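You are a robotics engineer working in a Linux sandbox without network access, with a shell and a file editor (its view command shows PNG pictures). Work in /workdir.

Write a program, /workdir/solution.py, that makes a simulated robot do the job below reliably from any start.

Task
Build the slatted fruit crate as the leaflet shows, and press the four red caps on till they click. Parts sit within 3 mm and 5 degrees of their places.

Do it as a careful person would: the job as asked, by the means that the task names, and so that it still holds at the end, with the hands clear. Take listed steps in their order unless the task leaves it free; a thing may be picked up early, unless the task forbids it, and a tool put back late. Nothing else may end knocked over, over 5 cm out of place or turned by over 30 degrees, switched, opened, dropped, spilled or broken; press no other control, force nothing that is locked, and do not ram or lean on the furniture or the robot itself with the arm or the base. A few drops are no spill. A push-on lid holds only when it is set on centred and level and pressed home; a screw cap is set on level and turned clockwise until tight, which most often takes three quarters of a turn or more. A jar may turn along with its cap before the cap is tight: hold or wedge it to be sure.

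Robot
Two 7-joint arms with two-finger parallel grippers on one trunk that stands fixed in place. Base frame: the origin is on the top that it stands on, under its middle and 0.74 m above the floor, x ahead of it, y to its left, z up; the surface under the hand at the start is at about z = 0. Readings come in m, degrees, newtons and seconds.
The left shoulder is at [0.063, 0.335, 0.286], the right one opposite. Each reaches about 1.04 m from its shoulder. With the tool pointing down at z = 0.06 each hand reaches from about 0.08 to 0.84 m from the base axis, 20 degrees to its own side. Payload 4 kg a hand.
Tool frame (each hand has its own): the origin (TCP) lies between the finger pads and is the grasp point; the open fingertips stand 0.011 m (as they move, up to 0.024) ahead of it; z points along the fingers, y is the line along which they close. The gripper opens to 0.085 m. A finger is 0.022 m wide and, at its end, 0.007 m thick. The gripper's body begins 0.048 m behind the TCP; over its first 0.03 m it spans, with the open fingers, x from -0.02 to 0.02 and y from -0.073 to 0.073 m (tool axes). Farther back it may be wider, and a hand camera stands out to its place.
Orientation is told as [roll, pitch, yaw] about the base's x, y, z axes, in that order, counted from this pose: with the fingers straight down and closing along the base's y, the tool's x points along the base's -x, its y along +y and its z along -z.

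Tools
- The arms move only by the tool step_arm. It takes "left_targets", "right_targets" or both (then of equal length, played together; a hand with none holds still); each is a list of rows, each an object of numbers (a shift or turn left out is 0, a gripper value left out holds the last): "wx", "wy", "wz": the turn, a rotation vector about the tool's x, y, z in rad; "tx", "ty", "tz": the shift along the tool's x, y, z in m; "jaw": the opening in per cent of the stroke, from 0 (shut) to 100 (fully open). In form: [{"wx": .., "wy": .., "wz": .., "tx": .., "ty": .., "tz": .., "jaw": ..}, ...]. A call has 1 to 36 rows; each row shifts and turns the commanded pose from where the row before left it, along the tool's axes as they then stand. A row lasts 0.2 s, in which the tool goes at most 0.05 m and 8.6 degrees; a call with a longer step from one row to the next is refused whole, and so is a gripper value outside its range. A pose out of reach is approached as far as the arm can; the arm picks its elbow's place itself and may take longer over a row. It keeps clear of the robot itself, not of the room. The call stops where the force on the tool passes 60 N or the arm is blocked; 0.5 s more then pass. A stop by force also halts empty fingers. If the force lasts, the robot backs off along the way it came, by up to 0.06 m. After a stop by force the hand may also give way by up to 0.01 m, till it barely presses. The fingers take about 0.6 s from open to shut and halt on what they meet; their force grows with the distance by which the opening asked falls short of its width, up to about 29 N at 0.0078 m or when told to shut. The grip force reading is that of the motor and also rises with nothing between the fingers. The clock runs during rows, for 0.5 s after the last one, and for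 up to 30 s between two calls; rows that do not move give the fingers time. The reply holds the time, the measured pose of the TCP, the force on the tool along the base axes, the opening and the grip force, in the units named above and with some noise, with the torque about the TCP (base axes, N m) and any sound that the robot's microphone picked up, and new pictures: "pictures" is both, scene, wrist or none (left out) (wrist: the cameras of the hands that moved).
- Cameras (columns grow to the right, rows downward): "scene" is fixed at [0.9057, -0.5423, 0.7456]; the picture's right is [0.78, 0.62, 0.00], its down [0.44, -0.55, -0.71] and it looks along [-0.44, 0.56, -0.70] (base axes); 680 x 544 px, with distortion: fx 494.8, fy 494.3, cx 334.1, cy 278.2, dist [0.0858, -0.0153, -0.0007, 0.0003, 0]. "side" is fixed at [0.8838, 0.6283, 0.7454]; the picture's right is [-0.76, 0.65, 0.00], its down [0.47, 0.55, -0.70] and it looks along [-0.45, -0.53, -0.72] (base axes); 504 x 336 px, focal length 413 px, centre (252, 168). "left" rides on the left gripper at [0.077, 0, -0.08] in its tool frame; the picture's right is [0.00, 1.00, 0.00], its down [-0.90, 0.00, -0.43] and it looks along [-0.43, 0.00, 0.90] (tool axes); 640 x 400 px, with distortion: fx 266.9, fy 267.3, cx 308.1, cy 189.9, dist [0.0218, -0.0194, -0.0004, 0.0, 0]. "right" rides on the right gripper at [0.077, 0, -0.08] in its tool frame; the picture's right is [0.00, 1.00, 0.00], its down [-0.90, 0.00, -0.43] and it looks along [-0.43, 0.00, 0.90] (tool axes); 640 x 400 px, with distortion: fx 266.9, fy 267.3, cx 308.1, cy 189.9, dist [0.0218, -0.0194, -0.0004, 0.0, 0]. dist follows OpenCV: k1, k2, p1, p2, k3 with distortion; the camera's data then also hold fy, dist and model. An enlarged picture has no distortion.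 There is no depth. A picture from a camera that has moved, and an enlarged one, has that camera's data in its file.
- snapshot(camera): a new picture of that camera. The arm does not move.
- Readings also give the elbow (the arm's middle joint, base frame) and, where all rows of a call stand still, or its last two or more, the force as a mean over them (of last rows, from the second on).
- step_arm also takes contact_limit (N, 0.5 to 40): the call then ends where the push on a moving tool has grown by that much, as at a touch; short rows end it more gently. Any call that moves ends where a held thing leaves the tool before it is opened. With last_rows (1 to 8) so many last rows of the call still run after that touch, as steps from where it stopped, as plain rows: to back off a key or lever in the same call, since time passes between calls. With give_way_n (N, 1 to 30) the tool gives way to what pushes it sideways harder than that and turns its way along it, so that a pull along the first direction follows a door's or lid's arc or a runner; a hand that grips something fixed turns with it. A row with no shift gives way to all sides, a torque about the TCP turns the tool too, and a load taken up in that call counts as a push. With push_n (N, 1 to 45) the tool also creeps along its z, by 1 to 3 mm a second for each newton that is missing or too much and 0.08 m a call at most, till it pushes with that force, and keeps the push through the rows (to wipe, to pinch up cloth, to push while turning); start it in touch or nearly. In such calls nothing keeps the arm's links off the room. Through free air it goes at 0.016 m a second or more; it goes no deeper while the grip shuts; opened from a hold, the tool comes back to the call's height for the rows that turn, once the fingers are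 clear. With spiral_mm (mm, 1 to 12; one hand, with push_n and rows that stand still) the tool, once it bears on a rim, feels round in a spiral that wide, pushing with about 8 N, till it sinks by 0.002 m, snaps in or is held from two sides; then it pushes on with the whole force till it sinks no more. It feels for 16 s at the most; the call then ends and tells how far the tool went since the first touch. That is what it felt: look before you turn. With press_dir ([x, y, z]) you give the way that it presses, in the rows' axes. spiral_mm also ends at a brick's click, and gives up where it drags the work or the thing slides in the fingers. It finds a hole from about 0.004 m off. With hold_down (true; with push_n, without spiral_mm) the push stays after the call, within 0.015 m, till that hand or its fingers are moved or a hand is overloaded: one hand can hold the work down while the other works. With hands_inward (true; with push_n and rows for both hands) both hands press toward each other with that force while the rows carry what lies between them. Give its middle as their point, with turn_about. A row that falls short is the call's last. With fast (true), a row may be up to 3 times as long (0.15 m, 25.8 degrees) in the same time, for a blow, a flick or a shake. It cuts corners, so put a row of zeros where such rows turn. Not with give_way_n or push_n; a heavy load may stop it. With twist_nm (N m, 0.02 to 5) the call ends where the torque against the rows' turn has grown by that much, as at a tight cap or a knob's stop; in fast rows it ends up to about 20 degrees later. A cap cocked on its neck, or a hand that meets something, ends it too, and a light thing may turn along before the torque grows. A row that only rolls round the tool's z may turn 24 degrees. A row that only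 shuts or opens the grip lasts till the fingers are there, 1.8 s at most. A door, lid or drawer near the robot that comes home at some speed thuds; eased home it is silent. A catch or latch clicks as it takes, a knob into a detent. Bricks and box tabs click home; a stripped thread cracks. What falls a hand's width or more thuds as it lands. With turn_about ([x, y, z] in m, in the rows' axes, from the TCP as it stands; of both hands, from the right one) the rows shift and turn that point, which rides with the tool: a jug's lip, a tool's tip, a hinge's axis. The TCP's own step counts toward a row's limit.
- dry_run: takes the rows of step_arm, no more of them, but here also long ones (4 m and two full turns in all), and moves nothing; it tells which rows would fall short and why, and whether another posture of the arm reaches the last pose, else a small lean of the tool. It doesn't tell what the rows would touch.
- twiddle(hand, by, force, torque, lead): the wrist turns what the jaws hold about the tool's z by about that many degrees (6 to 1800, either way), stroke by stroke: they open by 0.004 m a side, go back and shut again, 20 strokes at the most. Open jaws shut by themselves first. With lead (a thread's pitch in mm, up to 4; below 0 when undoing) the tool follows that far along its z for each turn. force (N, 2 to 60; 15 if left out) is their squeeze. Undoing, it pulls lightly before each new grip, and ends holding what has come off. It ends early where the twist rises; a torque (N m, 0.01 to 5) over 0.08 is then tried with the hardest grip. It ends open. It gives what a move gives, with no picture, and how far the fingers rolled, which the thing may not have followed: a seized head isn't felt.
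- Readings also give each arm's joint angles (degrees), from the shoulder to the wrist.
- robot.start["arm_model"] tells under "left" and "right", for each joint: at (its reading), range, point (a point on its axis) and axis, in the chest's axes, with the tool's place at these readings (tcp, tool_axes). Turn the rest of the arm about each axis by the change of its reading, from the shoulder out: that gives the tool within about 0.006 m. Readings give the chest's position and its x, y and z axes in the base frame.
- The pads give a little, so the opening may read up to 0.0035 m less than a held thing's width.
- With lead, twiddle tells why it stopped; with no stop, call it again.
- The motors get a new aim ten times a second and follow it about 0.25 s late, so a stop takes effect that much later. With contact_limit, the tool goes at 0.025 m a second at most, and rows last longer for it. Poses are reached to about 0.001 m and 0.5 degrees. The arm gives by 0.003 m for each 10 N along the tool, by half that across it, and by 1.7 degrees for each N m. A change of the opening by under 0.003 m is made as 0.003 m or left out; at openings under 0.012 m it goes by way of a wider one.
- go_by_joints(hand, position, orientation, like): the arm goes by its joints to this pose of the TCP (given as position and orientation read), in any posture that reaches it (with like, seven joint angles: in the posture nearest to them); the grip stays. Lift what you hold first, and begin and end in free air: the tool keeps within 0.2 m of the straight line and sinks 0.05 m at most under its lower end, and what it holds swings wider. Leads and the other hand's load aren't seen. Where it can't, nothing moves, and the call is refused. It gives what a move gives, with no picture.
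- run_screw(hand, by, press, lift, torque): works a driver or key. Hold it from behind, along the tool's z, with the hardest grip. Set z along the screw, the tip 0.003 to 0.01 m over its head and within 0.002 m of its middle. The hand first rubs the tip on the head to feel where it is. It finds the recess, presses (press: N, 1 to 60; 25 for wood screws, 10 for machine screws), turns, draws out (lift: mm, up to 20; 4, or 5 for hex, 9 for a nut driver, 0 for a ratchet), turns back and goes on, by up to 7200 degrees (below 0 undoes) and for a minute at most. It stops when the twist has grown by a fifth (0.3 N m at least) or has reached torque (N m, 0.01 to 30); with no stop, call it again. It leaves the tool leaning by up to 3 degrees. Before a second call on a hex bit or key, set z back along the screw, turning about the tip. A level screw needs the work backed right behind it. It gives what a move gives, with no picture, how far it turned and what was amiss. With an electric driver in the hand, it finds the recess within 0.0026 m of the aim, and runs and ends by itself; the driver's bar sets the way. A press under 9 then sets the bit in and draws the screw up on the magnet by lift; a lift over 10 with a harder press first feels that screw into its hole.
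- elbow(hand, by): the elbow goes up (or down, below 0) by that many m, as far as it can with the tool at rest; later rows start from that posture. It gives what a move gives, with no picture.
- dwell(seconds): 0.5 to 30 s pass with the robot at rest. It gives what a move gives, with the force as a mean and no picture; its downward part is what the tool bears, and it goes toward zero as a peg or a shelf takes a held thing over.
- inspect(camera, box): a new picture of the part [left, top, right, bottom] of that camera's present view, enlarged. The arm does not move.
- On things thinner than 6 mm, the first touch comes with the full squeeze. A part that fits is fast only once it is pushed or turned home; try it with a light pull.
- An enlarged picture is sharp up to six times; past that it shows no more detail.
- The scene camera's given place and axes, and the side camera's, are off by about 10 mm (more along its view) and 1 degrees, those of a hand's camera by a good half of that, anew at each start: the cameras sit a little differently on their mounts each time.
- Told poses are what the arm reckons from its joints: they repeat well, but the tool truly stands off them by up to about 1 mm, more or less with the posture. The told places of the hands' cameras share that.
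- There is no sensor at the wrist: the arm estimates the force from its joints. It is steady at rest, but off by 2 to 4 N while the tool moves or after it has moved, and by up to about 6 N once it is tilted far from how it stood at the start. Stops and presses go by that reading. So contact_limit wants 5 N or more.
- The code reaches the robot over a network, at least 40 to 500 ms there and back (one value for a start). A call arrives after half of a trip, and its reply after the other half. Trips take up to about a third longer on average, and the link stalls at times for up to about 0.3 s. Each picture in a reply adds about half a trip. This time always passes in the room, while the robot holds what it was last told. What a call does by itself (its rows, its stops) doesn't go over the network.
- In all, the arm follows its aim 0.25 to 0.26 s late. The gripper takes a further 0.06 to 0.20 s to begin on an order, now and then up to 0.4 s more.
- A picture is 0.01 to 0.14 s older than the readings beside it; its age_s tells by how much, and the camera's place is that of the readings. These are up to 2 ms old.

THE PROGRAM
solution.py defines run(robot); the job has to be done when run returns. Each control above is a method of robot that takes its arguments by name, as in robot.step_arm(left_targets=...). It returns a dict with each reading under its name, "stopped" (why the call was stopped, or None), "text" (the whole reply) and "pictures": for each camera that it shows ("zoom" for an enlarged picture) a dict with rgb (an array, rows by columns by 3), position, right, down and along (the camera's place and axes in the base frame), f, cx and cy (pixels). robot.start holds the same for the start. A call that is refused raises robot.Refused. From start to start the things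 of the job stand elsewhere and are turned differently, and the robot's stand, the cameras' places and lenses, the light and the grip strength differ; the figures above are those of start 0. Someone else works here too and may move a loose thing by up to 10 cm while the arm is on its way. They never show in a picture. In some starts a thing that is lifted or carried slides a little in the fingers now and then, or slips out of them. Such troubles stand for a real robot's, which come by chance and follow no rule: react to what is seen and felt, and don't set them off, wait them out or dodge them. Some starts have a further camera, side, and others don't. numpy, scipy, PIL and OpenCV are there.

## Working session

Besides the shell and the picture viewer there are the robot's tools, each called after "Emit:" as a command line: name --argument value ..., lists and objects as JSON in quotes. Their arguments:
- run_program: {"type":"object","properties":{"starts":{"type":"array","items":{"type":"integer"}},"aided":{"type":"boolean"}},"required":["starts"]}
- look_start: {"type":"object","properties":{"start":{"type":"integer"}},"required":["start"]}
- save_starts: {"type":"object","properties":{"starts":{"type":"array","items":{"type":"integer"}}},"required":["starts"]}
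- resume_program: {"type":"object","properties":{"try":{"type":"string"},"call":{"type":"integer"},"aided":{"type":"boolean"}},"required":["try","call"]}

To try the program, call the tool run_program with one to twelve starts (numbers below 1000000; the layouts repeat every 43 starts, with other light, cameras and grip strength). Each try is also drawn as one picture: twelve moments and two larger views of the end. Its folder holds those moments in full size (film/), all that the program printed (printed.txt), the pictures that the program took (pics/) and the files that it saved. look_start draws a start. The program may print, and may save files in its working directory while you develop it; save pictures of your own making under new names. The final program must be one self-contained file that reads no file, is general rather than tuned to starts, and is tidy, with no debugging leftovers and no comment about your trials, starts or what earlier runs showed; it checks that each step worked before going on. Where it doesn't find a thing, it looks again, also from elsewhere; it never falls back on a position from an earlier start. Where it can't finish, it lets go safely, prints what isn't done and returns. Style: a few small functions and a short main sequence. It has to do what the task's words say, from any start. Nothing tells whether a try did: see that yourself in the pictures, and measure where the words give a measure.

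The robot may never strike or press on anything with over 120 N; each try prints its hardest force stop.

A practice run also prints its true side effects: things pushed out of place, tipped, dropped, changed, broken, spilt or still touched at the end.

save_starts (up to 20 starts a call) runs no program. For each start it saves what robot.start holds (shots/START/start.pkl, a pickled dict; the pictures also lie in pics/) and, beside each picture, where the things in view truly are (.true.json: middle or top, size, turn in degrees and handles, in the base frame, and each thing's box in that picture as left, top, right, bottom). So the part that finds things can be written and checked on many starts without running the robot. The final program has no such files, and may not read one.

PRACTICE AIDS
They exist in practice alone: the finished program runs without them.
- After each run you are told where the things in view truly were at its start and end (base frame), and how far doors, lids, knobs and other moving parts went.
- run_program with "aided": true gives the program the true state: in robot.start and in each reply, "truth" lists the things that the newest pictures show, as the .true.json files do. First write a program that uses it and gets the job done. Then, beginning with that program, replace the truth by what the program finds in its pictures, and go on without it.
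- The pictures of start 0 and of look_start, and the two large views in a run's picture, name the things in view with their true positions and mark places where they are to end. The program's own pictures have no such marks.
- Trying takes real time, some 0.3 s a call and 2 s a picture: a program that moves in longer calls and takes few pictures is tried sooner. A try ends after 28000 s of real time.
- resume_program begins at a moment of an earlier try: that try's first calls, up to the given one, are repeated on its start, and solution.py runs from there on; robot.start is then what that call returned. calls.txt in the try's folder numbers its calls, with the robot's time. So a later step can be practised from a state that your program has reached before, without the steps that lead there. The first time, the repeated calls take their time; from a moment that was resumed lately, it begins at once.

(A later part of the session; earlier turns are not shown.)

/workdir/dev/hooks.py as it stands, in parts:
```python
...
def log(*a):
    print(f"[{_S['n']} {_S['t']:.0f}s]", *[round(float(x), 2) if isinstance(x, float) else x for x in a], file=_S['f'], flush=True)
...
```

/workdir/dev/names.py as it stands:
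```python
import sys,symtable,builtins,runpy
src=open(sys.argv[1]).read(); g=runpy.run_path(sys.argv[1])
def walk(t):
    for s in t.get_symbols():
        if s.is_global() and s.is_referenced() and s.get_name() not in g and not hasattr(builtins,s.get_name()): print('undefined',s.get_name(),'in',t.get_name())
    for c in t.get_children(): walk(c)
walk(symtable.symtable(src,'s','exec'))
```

Emit:
run_program --starts '[0,2,5,9]' --aided true

```text
start 0: the program ran to its end; ended at 212 s after 103 calls; force stops 0; side effects: crate post1 is still touched; picture: runs/015_start0/film.png
truly, at the start (base frame, m): crate bottom frame middle [0.461, 0.019, 0.01], turned 100.0 degrees; floor slat middle [0.573, -0.356, 0.02], turned 90.0 degrees; corner post middle [0.631, 0.211, 0.021], turned -5.0 degrees; long side slat middle [0.46, -0.275, 0.028], turned 90.0 degrees; green end slat middle [0.46, 0.28, 0.028], turned 90.0 degrees; floor slat middle [0.573, -0.302, 0.02], turned 90.0 degrees; corner post middle [0.505, 0.288, 0.06], turned -84.0 degrees; long side slat middle [0.425, -0.275, 0.028], turned 90.0 degrees; green end slat middle [0.425, 0.28, 0.028], turned 90.0 degrees; floor slat middle [0.573, -0.248, 0.02], turned 90.0 degrees; corner post middle [0.599, 0.409, 0.052], turned -133.0 degrees; long side slat middle [0.39, -0.275, 0.028], turned 90.0 degrees; green end slat middle [0.39, 0.28, 0.028], turned 90.0 degrees; floor slat middle [0.573, -0.194, 0.02], turned 90.0 degrees; corner post middle [0.546, 0.391, 0.052], turned -179.0 degrees; long side slat middle [0.355, -0.275, 0.028], turned 90.0 degrees
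truly, at the end (base frame, m): crate bottom frame middle [0.46, 0.019, 0.01], turned 99.0 degrees; floor slat middle [0.573, -0.356, 0.02], turned 90.0 degrees; corner post middle [0.631, 0.211, 0.021], turned -6.0 degrees; long side slat middle [0.46, -0.275, 0.028], turned 90.0 degrees; green end slat middle [0.46, 0.28, 0.028], turned 90.0 degrees; floor slat middle [0.573, -0.302, 0.02], turned 90.0 degrees; corner post middle [0.563, -0.082, 0.081], turned -81.0 degrees; long side slat middle [0.425, -0.275, 0.028], turned 90.0 degrees; green end slat middle [0.425, 0.28, 0.028], turned 90.0 degrees; floor slat middle [0.573, -0.248, 0.02], turned 90.0 degrees; corner post middle [0.599, 0.409, 0.052], turned -133.0 degrees; long side slat middle [0.39, -0.275, 0.028], turned 90.0 degrees; green end slat middle [0.39, 0.28, 0.028], turned 90.0 degrees; floor slat middle [0.573, -0.194, 0.02], turned 90.0 degrees; corner post middle [0.546, 0.391, 0.052], turned -179.0 degrees; long side slat middle [0.355, -0.275, 0.028], turned 90.0 degrees
CRASH Setback('the post does not go into its seat')

start 2: the program ran to its end; ended at 1514 s after 688 calls; force stops 0; side effects: none; picture: runs/015_start2/film.png
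truly, at the start (base frame, m): crate bottom frame middle [0.466, -0.052, 0.01], turned -4.0 degrees; floor slat middle [0.573, -0.406, 0.02], turned 90.0 degrees; corner post middle [0.638, 0.157, 0.021], turned 8.0 degrees; long side slat middle [0.46, -0.325, 0.028], turned 90.0 degrees; green end slat middle [0.449, 0.225, 0.028], turned 92.0 degrees; floor slat middle [0.573, -0.352, 0.02], turned 90.0 degrees; corner post middle [0.575, 0.19, 0.021], turned -13.0 degrees; long side slat middle [0.425, -0.325, 0.028], turned 90.0 degrees; green end slat middle [0.414, 0.224, 0.028], turned 92.0 degrees; floor slat middle [0.573, -0.298, 0.02], turned 90.0 degrees; corner post middle [0.49, 0.256, 0.06], turned 100.0 degrees; long side slat middle [0.39, -0.325, 0.028], turned 90.0 degrees; green end slat middle [0.379, 0.223, 0.028], turned 92.0 degrees; floor slat middle [0.573, -0.244, 0.02], turned 90.0 degrees; corner post middle [0.521, 0.305, 0.062], turned 92.0 degrees; long side slat middle [0.355, -0.325, 0.028], turned 90.0 degrees
truly, at the end (base frame, m): crate bottom frame middle [0.468, -0.052, 0.01], turned -4.0 degrees; floor slat middle [0.573, -0.406, 0.02], turned 90.0 degrees; corner post middle [0.576, -0.148, 0.058], turned 86.0 degrees; long side slat middle [0.475, 0.033, 0.08], turned -4.0 degrees; green end slat middle [0.583, -0.062, 0.08], turned 85.0 degrees; floor slat middle [0.573, -0.352, 0.02], turned 90.0 degrees; corner post middle [0.59, 0.025, 0.058], turned -4.0 degrees; long side slat middle [0.462, -0.139, 0.08], turned -5.0 degrees; green end slat middle [0.354, -0.044, 0.08], turned 86.0 degrees; floor slat middle [0.573, -0.298, 0.02], turned 90.0 degrees; corner post middle [0.36, 0.043, 0.058], turned 86.0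 degrees; long side slat middle [0.476, 0.034, 0.04], turned -4.0 degrees; green end slat middle [0.583, -0.061, 0.04], turned 85.0 degrees; floor slat middle [0.573, -0.244, 0.02], turned 90.0 degrees; corner post middle [0.347, -0.13, 0.058], turned 86.0 degrees; long side slat middle [0.462, -0.139, 0.04], turned -5.0 degrees

start 5: the program ran to its end; ended at 982 s after 441 calls; force stops 0; side effects: none; picture: runs/015_start5/film.png
truly, at the start (base frame, m): crate bottom frame middle [0.555, 0.006, 0.01], turned 19.0 degrees; floor slat middle [0.623, -0.356, 0.02], turned 90.0 degrees; corner post middle [0.552, 0.197, 0.06], turned 95.0 degrees; long side slat middle [0.51, -0.275, 0.028], turned 90.0 degrees; green end slat middle [0.51, 0.28, 0.028], turned 90.0 degrees; floor slat middle [0.623, -0.302, 0.02], turned 90.0 degrees; corner post middle [0.585, 0.254, 0.062], turned 90.0 degrees; long side slat middle [0.475, -0.275, 0.028], turned 90.0 degrees; green end slat middle [0.475, 0.28, 0.028], turned 90.0 degrees; floor slat middle [0.623, -0.248, 0.02], turned 90.0 degrees; corner post middle [0.535, 0.394, 0.052], turned 180.0 degrees; long side slat middle [0.44, -0.275, 0.028], turned 90.0 degrees; green end slat middle [0.44, 0.28, 0.028], turned 90.0 degrees; floor slat middle [0.623, -0.194, 0.02], turned 90.0 degrees; corner post middle [0.585, 0.358, 0.062], turned 90.0 degrees; long side slat middle [0.405, -0.275, 0.028], turned 90.0 degrees
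truly, at the end (base frame, m): crate bottom frame middle [0.555, 0.006, 0.01], turned 19.0 degrees; floor slat middle [0.623, -0.356, 0.02], turned 90.0 degrees; corner post middle [0.692, -0.039, 0.058], turned 108.0 degrees; long side slat middle [0.51, -0.275, 0.028], turned 90.0 degrees; green end slat middle [0.446, -0.031, 0.08], turned 109.0 degrees; floor slat middle [0.623, -0.302, 0.02], turned 90.0 degrees; corner post middle [0.417, 0.051, 0.058], turned 109.0 degrees; long side slat middle [0.526, 0.089, 0.04], turned 19.0 degrees; green end slat middle [0.664, 0.044, 0.08], turned 109.0 degrees; floor slat middle [0.623, -0.248, 0.02], turned 90.0 degrees; corner post middle [0.474, -0.113, 0.058], turned -161.0 degrees; long side slat middle [0.583, -0.075, 0.04], turned 19.0 degrees; green end slat middle [0.446, -0.031, 0.04], turned 109.0 degrees; floor slat middle [0.623, -0.194, 0.02], turned 90.0 degrees; corner post middle [0.635, 0.126, 0.058], turned 109.0 degrees; long side slat middle [0.526, 0.088, 0.08], turned 19.0 degrees
CRASH Setback('the long slat is no longer where it was')

start 9: the program ran to its end; ended at 131 s after 43 calls; force stops 0; side effects: crate post2 is still touched; picture: runs/015_start9/film.png
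truly, at the start (base frame, m): crate bottom frame middle [0.464, 0.072, 0.01], turned 86.0 degrees; floor slat middle [0.623, -0.299, 0.02], turned 92.0 degrees; corner post middle [0.585, 0.252, 0.062], turned 90.0 degrees; long side slat middle [0.508, -0.222, 0.028], turned 92.0 degrees; green end slat middle [0.51, 0.33, 0.028], turned 90.0 degrees; floor slat middle [0.621, -0.245, 0.02], turned 92.0 degrees; corner post middle [0.585, 0.304, 0.062], turned 90.0 degrees; long side slat middle [0.473, -0.223, 0.028], turned 92.0 degrees; green end slat middle [0.475, 0.33, 0.028], turned 90.0 degrees; floor slat middle [0.62, -0.191, 0.02], turned 92.0 degrees; corner post middle [0.545, 0.362, 0.06], turned -168.0 degrees; long side slat middle [0.438, -0.224, 0.028], turned 92.0 degrees; green end slat middle [0.44, 0.33, 0.028], turned 90.0 degrees; floor slat middle [0.618, -0.137, 0.02], turned 92.0 degrees; corner post middle [0.373, 0.405, 0.052], turned 169.0 degrees; long side slat middle [0.403, -0.225, 0.028], turned 92.0 degrees
truly, at the end (base frame, m): crate bottom frame middle [0.464, 0.072, 0.01], turned 86.0 degrees; floor slat middle [0.623, -0.299, 0.02], turned 92.0 degrees; corner post middle [0.585, 0.252, 0.062], turned 90.0 degrees; long side slat middle [0.508, -0.222, 0.028], turned 92.0 degrees; green end slat middle [0.51, 0.33, 0.028], turned 90.0 degrees; floor slat middle [0.621, -0.245, 0.02], turned 92.0 degrees; corner post middle [0.585, 0.304, 0.062], turned 90.0 degrees; long side slat middle [0.473, -0.223, 0.028], turned 92.0 degrees; green end slat middle [0.475, 0.33, 0.028], turned 90.0 degrees; floor slat middle [0.62, -0.191, 0.02], turned 92.0 degrees; corner post middle [0.547, 0.366, 0.06], turned -163.0 degrees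; long side slat middle [0.438, -0.224, 0.028], turned 92.0 degrees; green end slat middle [0.44, 0.33, 0.028], turned 90.0 degrees; floor slat middle [0.618, -0.137, 0.02], turned 92.0 degrees; corner post middle [0.373, 0.405, 0.052], turned 169.0 degrees; long side slat middle [0.403, -0.225, 0.028], turned 92.0 degrees
CRASH Setback('the post slipped out of the fingers')
```

```bash
cd /workdir; sed -i "s/if s.is_global() and/if t.get_name()!='top' and s.is_global() and/" dev/names.py; grep -v -e line_up -e check -e recognise -e "grasp" -e jaw runs/015_start2/log.txt | sed 's/array//g; s/  */ /g; s/frame \[[^]]*\]//' | cut -c1-200
```

```text
[16 35s] calibrate right [-1.15 5.44 4.42 0.21 0.13 -0.44] 0.93
[29 68s] calibrate left [ 1.94 2.27 -5.18 -0.21 -0.51 0.05] 0.94
[30 68s] scene [18.38 -0.23 -1.82 -0.67 -0.05 0.47] 0.92
[36 113s] plan 4 9.44 [('left', 38, ([522.12, 304.56, 102.78]), 1.5409500490951302, ([-0.09, -0.17])), ('left', 38, ([ 344.46, -130.42, 98.56]), -4.535090091055167, ([-0.08, -0.05]))]
[47 140s] sight post slip [ 0.28 0.18 0.75 -0.08 -0.24 0.01]  [0.82 0.9 0.93 0.99]
[50 143s] sight post slip [ 0.26 0.13 0.59 -0.09 -0.22 0.02]  [0.84 0.92 0.97 0.99]
[70 178s] lower 7 [-0.2 0.02 -0. 0.1 -0.1 -0. ] [-0.5 -0.5 0.1]
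[71 180s] lower 10.86 [ 0.32 0.08 -1.26 0. -0. -0. ] [-0.4 -0.2 4.1]
[86 211s] plan 5 9.41 [('left', 38, ([490.4 , 255.56, 100.51]), 9.945406908037086, ([-0.07, -0.19])), ('left', 38, ([358.6 , 41.94, 98.31]), -4.392283822973468, ([-0.11, -0.05]))]
[97 237s] sight post slip [ 0.71 0.17 0.03 -0.04 -0.25 -0.01]  [0.89 0.93 0.98 0.98]
[100 240s] sight post slip [ 0.82 0.19 -0. 0.04 -0.27 -0.02]  [0.91 0.91 0.98 0.97]
[107 253s] lower 7 [ 0.21 0.08 0.4 -0. 0. 0. ] [-0.5 -0.7 0.7]
[108 256s] lower 10.6 [-0.09 0.02 -1.4 -0. 0.1 0. ] [-0.4 -1.1 3. ]
[123 286s] plan 6 22.71 [('left', 38, ([662.89, 162.09, 37.49]), 14.611587542134032, ([-0.02, -0.06])), ('right', 38, ([ 574.89, -149.39, 98.73]), -4.413101836676361, ([-0.1 , -0.06]))]
[147 344s] sight post slip [-0.47 0.03 4.5 0.05 -0.13 -0.03]  [0.81 0.88 0.94 0.97]
[150 347s] sight post slip [-0.49 0.02 4.53 -0.01 -0.15 -0.06]  [0.82 0.84 0.98 0.96]
[159 364s] lower 7 [ 0.1 -0.01 -0.2 0. -0. 0. ] [ 0.1 -0.2 0.9]
[160 366s] lower 10.93 [-0.04 -0.6 -0.93 -0.1 0. -0. ] [-0.8 -0.5 3.4]
[177 403s] plan 7 23.43 [('left', 38, ([581.11, 213.63, 37.75]), 77.21590013825545, ([-0.05, -0.15])), ('right', 38, ([588.12, 25.85, 97.84]), -4.362185705360048, ([-0.07, -0.02]))]
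[201 456s] sight post slip [-1.05 0.08 2.24 0.04 -0. -0.03]  [0.79 0.91 0.96 0.98]
[204 459s] sight post slip [-1.02 0.11 2.29 0. -0.06 -0.05]  [0.78 0.87 0.96 0.97]
[209 469s] lower 7 [-0.31 -0.08 0.3 0. 0. -0. ] [ 0. -0.7 0.8]
[210 471s] lower 10.64 [ 0.29 -0.12 -1.24 0.1 0.1 0. ] [-1.1 -1.3 4.1]
[225 504s] plan 8 0.61 [('right', 18, ([342.87, 224.43, 47.65]), 91.59215591849795, ([-0.08, 0.23])), ('right', 18, ([352.8 , -41.32, 59.79]), 85.66201902988894, ([-0.07, -0.02]))]
[236 532s] sight green slat slip [ 0.51 0.1 -0.32 0.16 -0.03 -0.04]  [0.95 0.95 0.95 0.95]
[239 536s] sight green slat slip [ 0.49 0.12 -0. 0.28 -0.1 -0.05]  [0.95 0.97 0.96 0.95]
[240 539s] lower 7 [-0.06 -0.8 -0. 0. -0. -0. ] [-0.5 0.7 0.3]
[242 548s] lower 77.69 [-0.26 0.63 -1.88 0. 0.3 0. ] [-0.6 1.4 4.7]
[257 579s] plan 9 0.78 [('right', 18, ([378.61, 225.37, 47.78]), 91.64970163742191, ([0.04, 0.14])), ('right', 18, ([582.34, -58.93, 59.45]), 85.46361380988552, ([-0.02, -0. ]))]
[268 602s] sight green slat slip [ 0.89 0.02 -0.85 0.13 -0.17 0. ]  [0.97 0.97 0.93 0.96]
[271 606s] sight green slat slip [ 0.74 0.09 -1.31 0.21 -0.41 -0.02]  [0.97 0.95 0.95 0.95]
[273 611s] lower 7 [ 0.22 0.19 -0.3 -0. -0. -0. ] [-0.1 0.3 1.4]
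[275 620s] lower 78.06 [ 0.48 0.88 -1.95 0. -0.1 -0.1 ] [-2.4 -1.4 7.3]
[290 651s] plan 10 0.34 [('right', 18, ([ 354.78, -294.85, 47.83]), 90.00636990424269, ([0.08, 0.58])), ('right', 18, ([ 490.74, -140.96, 59.58]), -4.431415077427431, ([-0.06, 0. ]))]
[301 674s] sight long slat slip [ 0.12 0.13 -0.87 0.2 -0.18 0.01]  [0.98 0.9 0.91 0.96]
[304 678s] sight long slat slip [ 0. 0.16 -0.74 0.32 -0.22 -0.02]  [0.97 0.85 0.94 0.97]
[308 686s] lower 7 [-0.3 0.02 0.7 0. -0.1 -0. ] [0.8 0.1 0.5]
[310 696s] lower 77.48 [ 1.12 0.12 -1.48 0.1 0.3 0. ] [-0.5 1.2 8. ]
[325 728s] plan 11 0.37 [('right', 18, ([ 389.93, -294.79, 47.78]), 89.99730203786845, ([-0.03, 0.07])), ('right', 18, ([504.36, 32.23, 59.44]), -4.280853139610059, ([-0.02, -0.05]))]
[336 755s] sight long slat slip [-0.08 0.21 0.01 0.3 -0.11 -0.03]  [0.98 0.93 0.89 0.95]
[339 758s] sight long slat slip [-0.16 0.22 0.22 0.53 -0.14 -0.04]  [0.98 0.94 0.91 0.96]
[344 768s] lower 7 [ 0.08 -0.31 -0.2 0. -0. 0. ] [-0.4 -1.2 0.5]
[346 778s] lower 78.03 [ 0.56 0.67 -1.33 0.1 -0. -0. ] [ 0.4 -0.4 6.7]
[363 817s] plan 12 0.76 [('left', 18, ([414.29, 221.18, 47.86]), -88.46347146970788, ([-0.04, -0.06])), ('left', 18, ([352.98, -45.24, 99.69]), -94.4818778681183, ([-0.04, -0.04]))]
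[374 844s] sight green slat slip [ 0.3 0.16 -0. -0.05 -0.23 -0.02]  [0.97 0.95 0.87 0.93]
[377 847s] sight green slat slip [ 0.33 0.14 0.07 -0.12 -0.23 -0.04]  [0.96 0.96 0.97 0.97]
[379 852s] lower 7 [-0.02 -0.2 0.2 -0. -0. 0. ] [ 0. 0.6 -0.1]
[380 857s] lower 37.93 [ 0.49 -0.25 -0.93 -0. -0.1 0. ] [-0.7 0.6 3.4]
[395 886s] plan 13 1.15 [('left', 18, ([449.13, 222.42, 48.11]), -88.40463254708435, ([-0.01, -0.19])), ('left', 18, ([582.34, -64.45, 100.24]), -94.48919917311345, ([-0.09, -0.13]))]
[406 909s] sight green slat slip [-0.38 0.11 -0.36 -0.09 -0.4 0.04]  [0.96 0.96 0.88 0.95]
[409 913s] sight green slat slip [-0.24 0.16 -0.63 -0.17 -0.24 0.01]  [0.94 0.96 0.91 0.94]
[414 923s] lower 7 [ 0.11 0.09 0. -0. 0. -0. ] [ 0.9 0.1 -0.9]
[415 928s] lower 37.45 [ 0.45 -0.74 -1.04 -0. -0.3 0. ] [-0.6 -0.6 3.6]
[431 963s] plan 14 0.35 [('right', 18, ([ 425.42, -294.5 , 47.92]), 89.99793181800459, ([-0.04, -0.04])), ('right', 18, ([ 491.3 , -142.54, 100.03]), -4.4795746676897465, ([-0.11, -0.09]))]
[442 990s] sight long slat slip [-0.28 0.16 -0.94 0.17 0.14 -0.01]  [0.98 0.89 0.77 0.92]
[445 993s] sight long slat slip [-0.5 0.12 -0.83 0.26 0.21 -0.04]  [0.98 0.88 0.88 0.92]
[449 1002s] lower 7 [ 0.07 -0.41 -0.1 0. -0. 0. ] [ 0.7 -1.2 0.4]
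[450 1007s] lower 38.15 [ 0.43 0.48 -2.05 -0. 0.1 0. ] [ 1.1 -0.3 3.8]
[465 1038s] plan 15 0.38 [('right', 18, ([ 460.12, -294.83, 47.48]), 89.99767751767666, ([ 0.04, -0.16])), ('right', 18, ([504.2 , 31.87, 99.47]), -4.29486690034571, ([-0. , -0.08]))]
[476 1065s] sight long slat slip [ 0.21 0.18 -0.64 0.31 -0.13 -0. ]  [0.97 0.94 0.84 0.94]
[479 1068s] sight long slat slip [ 0.02 0.21 -0.29 0.45 -0.18 -0.01]  [0.98 0.93 0.89 0.96]
[486 1082s] lower 7 [ 0.21 0.08 0. -0. 0. 0. ] [ 0.3 -0.4 0.8]
[487 1087s] lower 38.13 [-0.02 -0.28 -1.24 0.1 0. -0. ] [ 0.3 -1.5 3.7]
[503 1126s] plan 16 5.71 [('left', 48, ([631.75, 116.91, 31.77]), -71.77889367073932, ([ 8.12, -6.39])), ('left', 48, ([ 344.68, -127.42, 127.96]), -49.39973267654361, ([-9.09, -7.84]))]
[514 1150s] sight cap slip [-2.63 0.08 -0.16 -0.02 3.22 -0. ]  [0.67 0.79 0.94 0.95]
[517 1154s] sight cap slip [-2.68 0.21 0.06 -0.04 2.92 -0. ]  [0.62 0.77 0.95 0.95]
[522 1164s] lower 7 [0.24 0.12 0.34 0. 0. 0. ] [ 0.5 -0.3 1. ]
[523 1165s] lower 5.87 [ 1.13 -0.12 -2.11 0.08 0.2 0.1 ] [-0.8 0.3 4. ]
[530 1185s] reply step_arm stopped in row 19 (right hand): the force on the tool changed by as much as was asked; the commanded pose now lies on the row's line, as far along as the tool got ["stopped 
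[530 1185s] lower 24 [ 0.25 0.28 -6.7 0.1 -0. 0.1 ] [-0.3 0.1 1.6]
[530 1185s] press 0.98 [-0.3 0.1 1.6]
[531 1187s] lower 2.5 [-0.12 0.08 -2.4 -0. 0.1 0. ] [0. 0.2 6. ]
[531 1187s] press 0.88 [0. 0.2 6. ]
[532 1188s] lower 2.5 [ 0.63 -0.08 -2.4 0.1 -0. -0. ] [-0.9 -0.3 13.3]
[532 1188s] press 0.78 [-0.9 -0.3 13.3]
[533 1190s] lower 2.5 [ 0.5 -0.52 -2.4 0.1 -0. 0. ] [-2.1 -0.9 18.5]
[533 1190s] press 0.68 [-2.1 -0.9 18.5]
[534 1192s] lower 2.5 [ 0.08 0.11 -2.3 0.1 0.1 -0. ] [-2.4 -1.1 23.5]
[534 1192s] press 0.48 [-2.4 -1.1 23.5]
[535 1193s] reply step_arm None ['heard: snap']
[535 1193s] lower 2.5 [-0.02 0.09 -1.7 0. -0.3 0.1 ] [-3.9 -2.2 29.8]
[535 1193s] press -0.32 [-3.9 -2.2 29.8]
[536 1195s] lower 2.5 [-0.01 -0.01 -2.4 0. 0.1 -0. ] [-3.9 -1.9 34.6]
[536 1195s] press -0.42 [-3.9 -1.9 34.6]
[552 1231s] plan 17 5.9 [('left', 48, ([640.68, 217.62, 32.66]), -43.98792068827588, ([-1.48, 1.61])), ('left', 48, ([360.36, 41.46, 126.92]), -19.436010403261434, ([ 0.08, -0. ]))]
[563 1255s] sight cap slip [-0.81 0.12 -0.29 0. 2.18 -0. ]  [0.85 0.94 0.94 0.71]
[566 1258s] sight cap slip [-0.83 0.11 0.04 0.02 1.79 -0. ]  [0.85 0.94 0.93 0.71]
[569 1265s] lower 7 [-0.17 -0.15 -0.19 0. -0. -0. ] [ 0.1 -0.2 1.3]
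[570 1266s] lower 5.98 [ 0.21 0.12 -1.48 -0.1 0.1 0. ] [-0.3 -0.4 4.7]
[576 1280s] reply step_arm stopped in row 24 (left hand): the force on the tool changed by as much as was asked; the commanded pose now lies on the row's line, as far along as the tool got ["stopped i
[576 1280s] lower 24 [ 0.52 0.52 -4.6 -0. -0.1 0. ] [-1.2 -0.5 1.1]
[576 1280s] press 0.64 [-1.2 -0.5 1.1]
[577 1282s] lower 2.5 [-0.07 -0.21 -2.4 -0.1 0.2 -0. ] [-1.8 -0.3 4.2]
[577 1282s] press 0.54 [-1.8 -0.3 4.2]
[578 1283s] lower 2.5 [ 0.39 0.17 -2.4 -0.1 0.1 -0. ] [-2.4 0.5 10.3]
[578 1283s] press 0.44 [-2.4 0.5 10.3]
[579 1285s] lower 2.5 [ 0.3 0.2 -2.4 -0. 0. 0. ] [-3.1 1.1 14.3]
[579 1285s] press 0.34 [-3.1 1.1 14.3]
[580 1287s] lower 2.5 [ 0.49 0.45 -2.7 -0. 0. 0.1 ] [-3.9 1.7 18.6]
[580 1287s] press 0.54 [-3.9 1.7 18.6]
[581 1288s] reply step_arm None ['heard: snap']
[581 1288s] lower 2.5 [-0.25 -0.13 -1.3 -0.1 -0. 0. ] [-4.1 2.1 23.1]
[581 1288s] press -0.66 [-4.1 2.1 23.1]
[582 1290s] lower 2.5 [-0.02 0.21 -2.5 -0. -0. 0. ] [-3.6 2.5 26.6]
[582 1290s] press -0.66 [-3.6 2.5 26.6]
[597 1320s] plan 18 8.61 [('left', 48, ([601.81, 256.91, 34.31]), -21.173898011855613, ([ -4.26, -10.34])), ('left', 48, ([ 573.95, -146.9 , 128.01]), -49.510602832070816, ([-9.01, -7.81]))]
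[608 1345s] sight cap slip [-1.51 0.05 -0.08 -0.02 2.55 -0. ]  [0.73 0.8 0.92 0.94]
[611 1349s] sight cap slip [-1.23 0.09 -0. -0.01 1.72 -0. ]  [0.71 0.79 0.94 0.94]
[616 1359s] lower 7 [-0.86 -0.07 -0.05 -0. -0. 0. ] [0.1 0.1 1. ]
[617 1360s] lower 5.82 [ 1.44 0.12 -2. -0. 0.3 -0. ] [-0.3 -0.7 5. ]
[625 1382s] reply step_arm stopped in row 24 (right hand): the force on the tool changed by as much as was asked; the commanded pose now lies on the row's line, as far along as the tool got ["stopped 
[625 1382s] lower 24 [ 0.51 0.04 -5.6 0. -0.1 0. ] [-0.6 0.7 0.9]
[625 1382s] press 1.78 [-0.6 0.7 0.9]
[626 1384s] lower 2.5 [ 0.1 -0.02 -2.4 -0. 0. -0. ] [-1. 0.7 4. ]
[626 1384s] press 1.68 [-1. 0.7 4. ]
[627 1386s] lower 2.5 [-0.09 0.2 -2.3 0.3 0.2 -0.1 ] [-2. 0.8 9.1]
[627 1386s] press 1.48 [-2. 0.8 9.1]
[628 1387s] lower 2.5 [ 0.4 -0.15 -2.5 0. -0. 0. ] [-3.1 0.2 12.1]
[628 1387s] press 1.48 [-3.1 0.2 12.1]
[629 1389s] lower 2.5 [ 0.1 -0.03 -2.3 0.1 0.1 -0. ] [-3.5 0.1 15.5]
[629 1389s] press 1.28 [-3.5 0.1 15.5]
[630 1390s] reply step_arm None ['heard: snap']
[630 1390s] lower 2.5 [-0.31 -0.19 -1.8 -0. -0.2 0. ] [-5.1 -0.4 19.6]
[630 1390s] press 0.58 [-5.1 -0.4 19.6]
[631 1392s] lower 2.5 [ 0.1 -0.03 -2.5 -0. 0. 0. ] [-5.5 -0.3 23. ]
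[631 1392s] press 0.58 [-5.5 -0.3 23. ]
[647 1426s] plan 19 5.8 [('left', 48, ([609.17, 342.25, 31.93]), -64.45055936840214, ([-9.63, 2.15])), ('left', 48, ([591.89, 25.86, 128.35]), 40.54979666682425, ([-7.58, 9.06]))]
[658 1454s] sight cap slip [ 0.25 0.09 -0.24 -0.03 -1.2 0. ]  [0.81 0.92 0.86 0.89]
[661 1458s] sight cap slip [ 0.46 0.12 -0.43 -0.07 -1.12 0.01]  [0.81 0.91 0.88 0.91]
[664 1464s] lower 7 [ 0.11 0.07 0.18 0.08 -0. -0.1 ] [-0.9 -0.3 1.2]
[665 1466s] lower 5.78 [-0.03 0.66 -2.01 -0.08 0. 0.1 ] [-0.4 0.1 3.4]
[672 1482s] reply step_arm stopped in row 26 (left hand): the force on the tool changed by as much as was asked; the commanded pose now lies on the row's line, as far along as the tool got ["stopped i
[672 1482s] lower 24 [ 0.93 -0.01 -4.4 0. 0. 0. ] [-0.2 0.2 2. ]
[672 1482s] press 0.59 [-0.2 0.2 2. ]
[673 1484s] lower 2.5 [ 0.22 0.06 -2.4 -0.1 -0. -0. ] [-0.8 0.4 4.6]
[673 1484s] press 0.49 [-0.8 0.4 4.6]
[674 1485s] lower 2.5 [-0.09 -0.01 -2.4 -0.1 0.1 -0. ] [-1.2 0.7 8.8]
[674 1485s] press 0.39 [-1.2 0.7 8.8]
[675 1487s] lower 2.5 [ 0.43 0.16 -2.4 -0. -0. 0. ] [-1.4 0.5 11.7]
[675 1487s] press 0.29 [-1.4 0.5 11.7]
[676 1489s] lower 2.5 [ 0.43 0.16 -2.5 -0. 0.1 -0. ] [-1.7 0.5 14.4]
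[676 1489s] press 0.29 [-1.7 0.5 14.4]
[677 1490s] lower 2.5 [ 0.44 0.26 -2.2 -0.1 0.2 -0. ] [-1.1 0.9 17.8]
[677 1490s] press -0.01 [-1.1 0.9 17.8]
[678 1492s] reply step_arm None ['heard: snap']
[678 1492s] lower 2.5 [-0.25 0.32 -1.8 0. -0.3 0. ] [-3.6 1.5 19.5]
[678 1492s] press -0.71 [-3.6 1.5 19.5]
[688 1514s] end 1930 real s; cpu 125
```

```bash
cd /workdir && cat > L <<'EOF'
#!/bin/bash
# L run from to [exclude-regex]
d=$(ls -d /workdir/runs/*$1 | tail -1)
awk -v a=${2:-0} -v b=${3:-99999} '{ if ($1 ~ /^\[[0-9]+$/) n=substr($1,2)+0; if (n>=a && n<=b) print }' $d/log.txt | grep -Ev "${4:-line_up}" | sed -E 's/array//g; s/  +/ /g; s/\[ /[/g; s/([0-9]\.[0-9]{2})[0-9]+/\1/g; s/ [0-9]+s\]/]/' | cut -c1-${W:-170}
EOF
chmod +x L; ./L 015_start0 30 103 xxx | head -70; echo; ./L 015_start9 29 | head -22; echo; ./L 015_start5 430 | head -24
```

```text
[30] scene [4.31 1.07 2.4 -0.14 0.36 1.05] 0.92
[36] recognise post 0.9 [505.06 287.97 60.13] [-0. 0. 1.]
[36] plan 4 9.76 [('left', 38, ([504.96, 288. , 100.16]), 6.01, ([-0.05, -0.14])), ('left', 38, ([566.09, -79.62, 97.82]), 9.78, ([0.01, -0.03]))]
[40] grasp post [504.94 288.03 60.17] 0.85
[42] jaw left 25.9 [-0.2 1.5 1.3]
[47] sight post slip [-0.73 -0.08 -12.18 0.11 0.49 0.01] frame [460.5 18.98 -0.09 -0.01 -0.05 99.76] [0.68 0.64 0.88 0.9 ]
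[50] sight post slip [-0.53 -0.11 -13.91 0.17 0.47 0.01] frame [460.35 18.94 -0.13 -0.04 -0.06 99.75] [0.64 0.72 0.88 0.93]
[50] line_up 0.2 [-0.07 -0.08 1.83 -0.01 0.03 0.24]
[51] lower 7 [0.42 0.39 -2.4 -0. 0. 0. ] [-0.6 1.9 4.2]
[52] reply step_arm stopped in row 5 (left hand): the force on the tool changed by as much as was asked; the commanded pose now lies on the row's line, as far along as th
[52] lower 15.23 [-0.32 0.12 -15.23 -0. 0.2 0. ] [0.5 1.2 1.7]
[55] sight post slip [-0.54 0.01 -14.71 0.22 0.57 0. ] frame [460.68 18.83 -0.02 -0.03 -0.08 99.73] [0.66 0.67 0.92 0.94]
[58] sight post slip [-0.22 0.01 -15.44 0.25 0.37 -0.01] frame [460.73 18.68 -0.07 -0.06 -0.09 99.7 ] [0.63 0.7 0.78 0.93]
[58] line_up 0.52 [-0.25 -0.19 0.55 -0.18 0.05 -0.19]
[59] line_up 0.18 [0.02 0.02 0.85 -0.08 -0.05 0.31]
[60] reply step_arm stopped in row 8 (left hand): the force on the tool changed by as much as was asked; the commanded pose now lies on the row's line, as far along as th
[60] lower 7 [-0.13 0.1 -4.9 0. -0. -0. ] [-1. 0.8 0.5]
[63] sight post slip [-0.39 0.01 -15.66 0.25 0.59 -0.01] frame [460.82 18.42 -0.13 -0.07 -0.1 99.63] [0.68 0.66 0.87 0.93]
[66] sight post slip [-0.35 -0. -15.48 0.23 0.48 -0.02] frame [460.6 18.5 -0.05 -0.06 -0.09 99.52] [0.62 0.72 0.75 0.92]
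[66] line_up 0.45 [-0.2 -0.54 -1.13 0.32 0.18 -0. ]
[67] line_up 0.84 [-0.41 -0.67 0.27 -0.08 -0.02 -0. ]
[68] line_up 0.59 [0.15 -0.4 0.37 -0.18 -0.02 -0. ]
[69] line_up 0.59 [0.15 -0.4 0.47 -0.18 -0.02 -0. ]
[70] line_up 0.56 [0.53 0.05 0.17 -0.18 -0.02 -0. ]
[71] line_up 1.33 [0.46 0.83 0.07 0.42 -0.12 -0.01]
[72] line_up 0.86 [-0.32 0.45 -0.53 0.42 -0.12 -0.01]
[73] line_up 0.68 [-0.35 0.25 -0.13 0.42 -0.12 -0.01]
[74] line_up 0.08 [0.12 0.27 -0.03 -0.28 0.08 0.1 ]
[75] reply step_arm stopped in row 7 (left hand): the force on the tool changed by as much as was asked; the commanded pose now lies on the row's line, as far along as th
[75] lower 7 [-0.03 0.13 -5.7 0.1 -0.1 -0. ] [1.1 0.4 1. ]
[78] sight post slip [-0.4 -0.01 -15.97 0.22 0.51 -0.02] frame [460.77 18.9 0.12 -0.03 -0.09 99.35] [0.62 0.65 0.87 0.94]
[81] sight post slip [-0.54 -0.09 -16. 0.14 0.63 -0.02] frame [460.52 18.59 -0. -0.07 -0.06 99.24] [0.58 0.71 0.77 0.93]
[81] line_up 0.35 [0.27 -0.27 -0.66 0.35 -0.05 -0.12]
[82] line_up 0.8 [-0.45 -0.16 0.63 -0.35 0.15 -0.12]
[83] line_up 0.76 [-0.51 -0.1 0.73 -0.25 0.05 0.38]
[84] line_up 0.32 [-0.4 0.18 -0.36 -0.05 -0.15 0.07]
[85] reply step_arm stopped in row 6 (left hand): the force on the tool changed by as much as was asked; the commanded pose now lies on the row's line, as far along as th
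[85] lower 7 [-0.06 -0. -6.5 0.1 0. 0. ] [-0.5 -0.2 -0.4]
[88] sight post slip [-0.61 -0.1 -15.68 0.12 0.71 -0.02] frame [460.7 18.64 0.19 -0.04 -0.08 99.1 ] [0.62 0.65 0.88 0.93]
[91] sight post slip [-0.43 -0.14 -16.43 0.08 0.59 -0.03] frame [460.4 18.71 0.08 -0.08 -0.07 99.07] [0.64 0.74 0.81 0.9 ]
[91] line_up 0.21 [0.24 -0.4 0.86 0.4 0.12 -0.24]
[92] reply step_arm stopped in row 7 (left hand): the force on the tool changed by as much as was asked; the commanded pose now lies on the row's line, as far along as th
[92] lower 7 [-0.21 0.1 -5.8 0.1 0. 0. ] [-1.5 2. 2.3]
[95] sight post slip [-0.73 -0.14 -15.18 0.04 0.86 -0.03] frame [460.03 18.76 0.11 -0.07 -0.09 98.99] [0.66 0.68 0.81 0.94]
[98] sight post slip [-0.49 -0.18 -15.42 0.03 0.67 -0.03] frame [459.77 18.6 0.25 -0.06 -0.09 98.93] [0.61 0.72 0.87 0.9 ]
[98] line_up 0.3 [-0.25 0.17 -0.7 -0.08 -0.12 0.4 ]
[99] line_up 0.6 [0.13 -0.31 0.5 -0.28 0.28 -0.09]
[100] line_up 0.65 [0.01 0.22 -0.2 0.42 0.18 -0.09]
[101] line_up 0.29 [-0.06 0.33 0.3 -0.08 -0.02 -0.1 ]
[102] reply step_arm stopped in row 6 (left hand): the force on the tool changed by as much as was asked; the commanded pose now lies on the row's line, as far along as t
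[102] lower 7 [0.07 -0.08 -5. 0.1 0. 0. ] [-0.8 0.1 1. ]
[103] SETBACK the post does not go into its seat
[103] Traceback (most recent call last):
 File "solution.py", line 1104, in run
 try: _run(_Robot(robot))
 ~~~~^^^^^^^^^^^^^^^
 File "solution.py", line 1065, in run
 fit_part(bench, number)
 ~~~~~~~~^^^^^^^^^^^^^^^
 File "solution.py", line 1047, in fit_part
 insert(bench, hand, seat, plan.last.grip.pose @ inv(hand.hold.grip.pose))
 ~~~~~~^^^^^^^^^^^^^^^^^^^^^^^^^^^^^^^^^^^^^^^^^^^^^^^^^^^^^^^^^^^^^^^^^^^
 File "solution.py", line 1006, in insert
 raise Setback(f"the {seat.shape.name} does not go into its seat")
<run_path>.Setback: the post does not go into its seat

[103] end 333 real s; cpu 58

[29] calibrate left [-3.41 1.66 3.14 0.74 -0.33 0.43] 0.88
[29] recognise post 0.82 [545.01 361.73 60.78] [-0. 0. 1.]
[29] recognise post 0.83 [584.9 251.92 62.14] [-0. -0. 1.]
[29] recognise post 0.84 [373.26 404.6 52.29] [0. 0. 1.]
[29] recognise post 0.88 [585.05 304.01 62.17] [-0. -0. 1.]
[29] recognise cap 0.95 [648.03 233.88 14.4 ] [0.03 0.01 1. ]
[29] recognise cap 0.98 [674.99 434.44 13.44] [0.01 0.4 0.91]
[29] recognise cap 0.84 [707.81 232.92 12.96] [0.39 -0.13 0.91]
[29] recognise cap 0.88 [597.13 444.95 11.31] [0.02 0.27 0.96]
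[30] scene [8.67 -8.05 -7.37 0.94 -0.56 -0.66] 0.87
[36] recognise post 0.87 [545.28 361.7 60.84] [-0. -0. 1.]
[36] plan 4 9.46 [('left', 38, ([545.24, 361.67, 100.87]), 11.83, ([0.04, -0.07])), ('left', 38, ([543.31, -48.7 , 98.35]), -3.72, ([0.01, -0.03]))]
[40] grasp post [545.12 361.93 60.86] 0.89
[42] jaw left 26.1 [-0.1 -0.1 1.4]
[43] reply step_arm stopped in row 10 (left hand): the held thing left the tool; the commanded pose is now the measured one ['stopped in row 10 (left hand): the held thin
[43] SETBACK the post slipped out of the fingers
[43] Traceback (most recent call last):
 File "solution.py", line 1104, in run
 try: _run(_Robot(robot))
 ~~~~^^^^^^^^^^^^^^^
 File "solution.py", line 1065, in run
 fit_part(bench, number)

[435] check 4 0.82 0.62 [-0.05 0.56 -0.25]
[435] check 5 0.77 0.67 [0.14 -0.01 -0.59]
[435] check 6 0.75 0.37 [-0.11 0.04 -0.01]
[435] check 7 0.75 0.85 [-0.37 -0.71 -0.29]
[435] check 8 0.91 2.02 [0.62 -0.28 0.46]
[435] check 9 0.98 0.8 [-0.05 0.21 -0.64]
[435] check 10 0.98 0.59 [0.02 -0.08 0.58]
[435] check 11 0.97 1.19 [-0.48 -1.02 0.39]
[435] check 13 0.87 0.88 [-0.17 0.14 -0.09]
[435] check 14 0.84 0.7 [0.14 0.15 0.49]
[441] recognise long slat 0.41 [591.08 -193.13 23.65] [0. -0.99 0.11]
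[441] SETBACK the long slat is no longer where it was
[441] Traceback (most recent call last):
 File "solution.py", line 1104, in run
 try: _run(_Robot(robot))
 ~~~~^^^^^^^^^^^^^^^
 File "solution.py", line 1065, in run
 fit_part(bench, number)
 ~~~~~~~~^^^^^^^^^^^^^^^
 File "solution.py", line 1036, in fit_part
 raise Setback(f"the {part.shape.name} is no longer where it was")
<run_path>.Setback: the long slat is no longer where it was

[441] end 1199 real s; cpu 129
```

```bash
cd /workdir && ./L 015_start5 300 441 "line_up|sight|lower|jaw|grasp|check ([4-7]|9|1[01]) " | head -30; python3 dev/sh.py 015_start0 47 50
```

```text
[301] recognise long slat 0.94 [440.19 -274.85 28.59] [0. -0. -1.]
[301] plan 11 2.35 [('right', 12, ([440.11, -244.82, 47.98]), 90.09, ([-0.08, -0.1 ])), ('right', 18, ([611.6 , -66.2 , 60.08]), 18.83, ([-0.01, -0.09]))]
[331] check 8 0.96 0.98 [0.66 0.63 -0.34]
[338] recognise green slat 0.98 [474.06 280. 28.01] [-0. -0. 1.]
[338] plan 12 1.38 [('left', 18, ([474.03, 277.99, 47.44]), -90.14, ([0.04, -0.05])), ('left', 18, ([663.84, 41.96, 100.4 ]), -71.10, ([0.05, -0.06]))]
[369] check 8 0.98 1.25 [0.61 0.35 -0.34]
[369] check 12 0.94 1.57 [0.14 1.46 -0.55]
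[375] recognise green slat 0.99 [509.33 279.85 28.23] [-0. -0. 1.]
[375] plan 13 0.52 [('left', 18, ([509.27, 277.83, 47.66]), -90.22, ([0.06, -0.16])), ('left', 18, ([446.04, -32.8 , 99.52]), -70.96, ([-0.04, -0.06]))]
[403] check 8 0.98 1.61 [0.61 0.04 0.24]
[403] check 12 0.95 2.04 [-0.02 1.44 -0.32]
[403] check 13 0.9 0.67 [-0.21 0.07 -0.23]
[410] recognise long slat 0.96 [405.17 -274.81 28.99] [0. -0. -1.]
[410] plan 14 0.68 [('right', 18, ([405.09, -244.77, 48.35]), 90.14, ([-0.14, -0.02])), ('right', 18, ([554.55, 98.16, 99.43]), 18.81, ([-0.02, -0.03]))]
[435] check 8 0.91 2.02 [0.62 -0.28 0.46]
[435] check 13 0.87 0.88 [-0.17 0.14 -0.09]
[435] check 14 0.84 0.7 [0.14 0.15 0.49]
[441] recognise long slat 0.41 [591.08 -193.13 23.65] [0. -0.99 0.11]
[441] SETBACK the long slat is no longer where it was
[441] Traceback (most recent call last):
 File "solution.py", line 1104, in run
 try: _run(_Robot(robot))
 ~~~~^^^^^^^^^^^^^^^
 File "solution.py", line 1065, in run
 fit_part(bench, number)
 ~~~~~~~~^^^^^^^^^^^^^^^
 File "solution.py", line 1036, in fit_part
 raise Setback(f"the {part.shape.name} is no longer where it was")
<run_path>.Setback: the long slat is no longer where it was
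```

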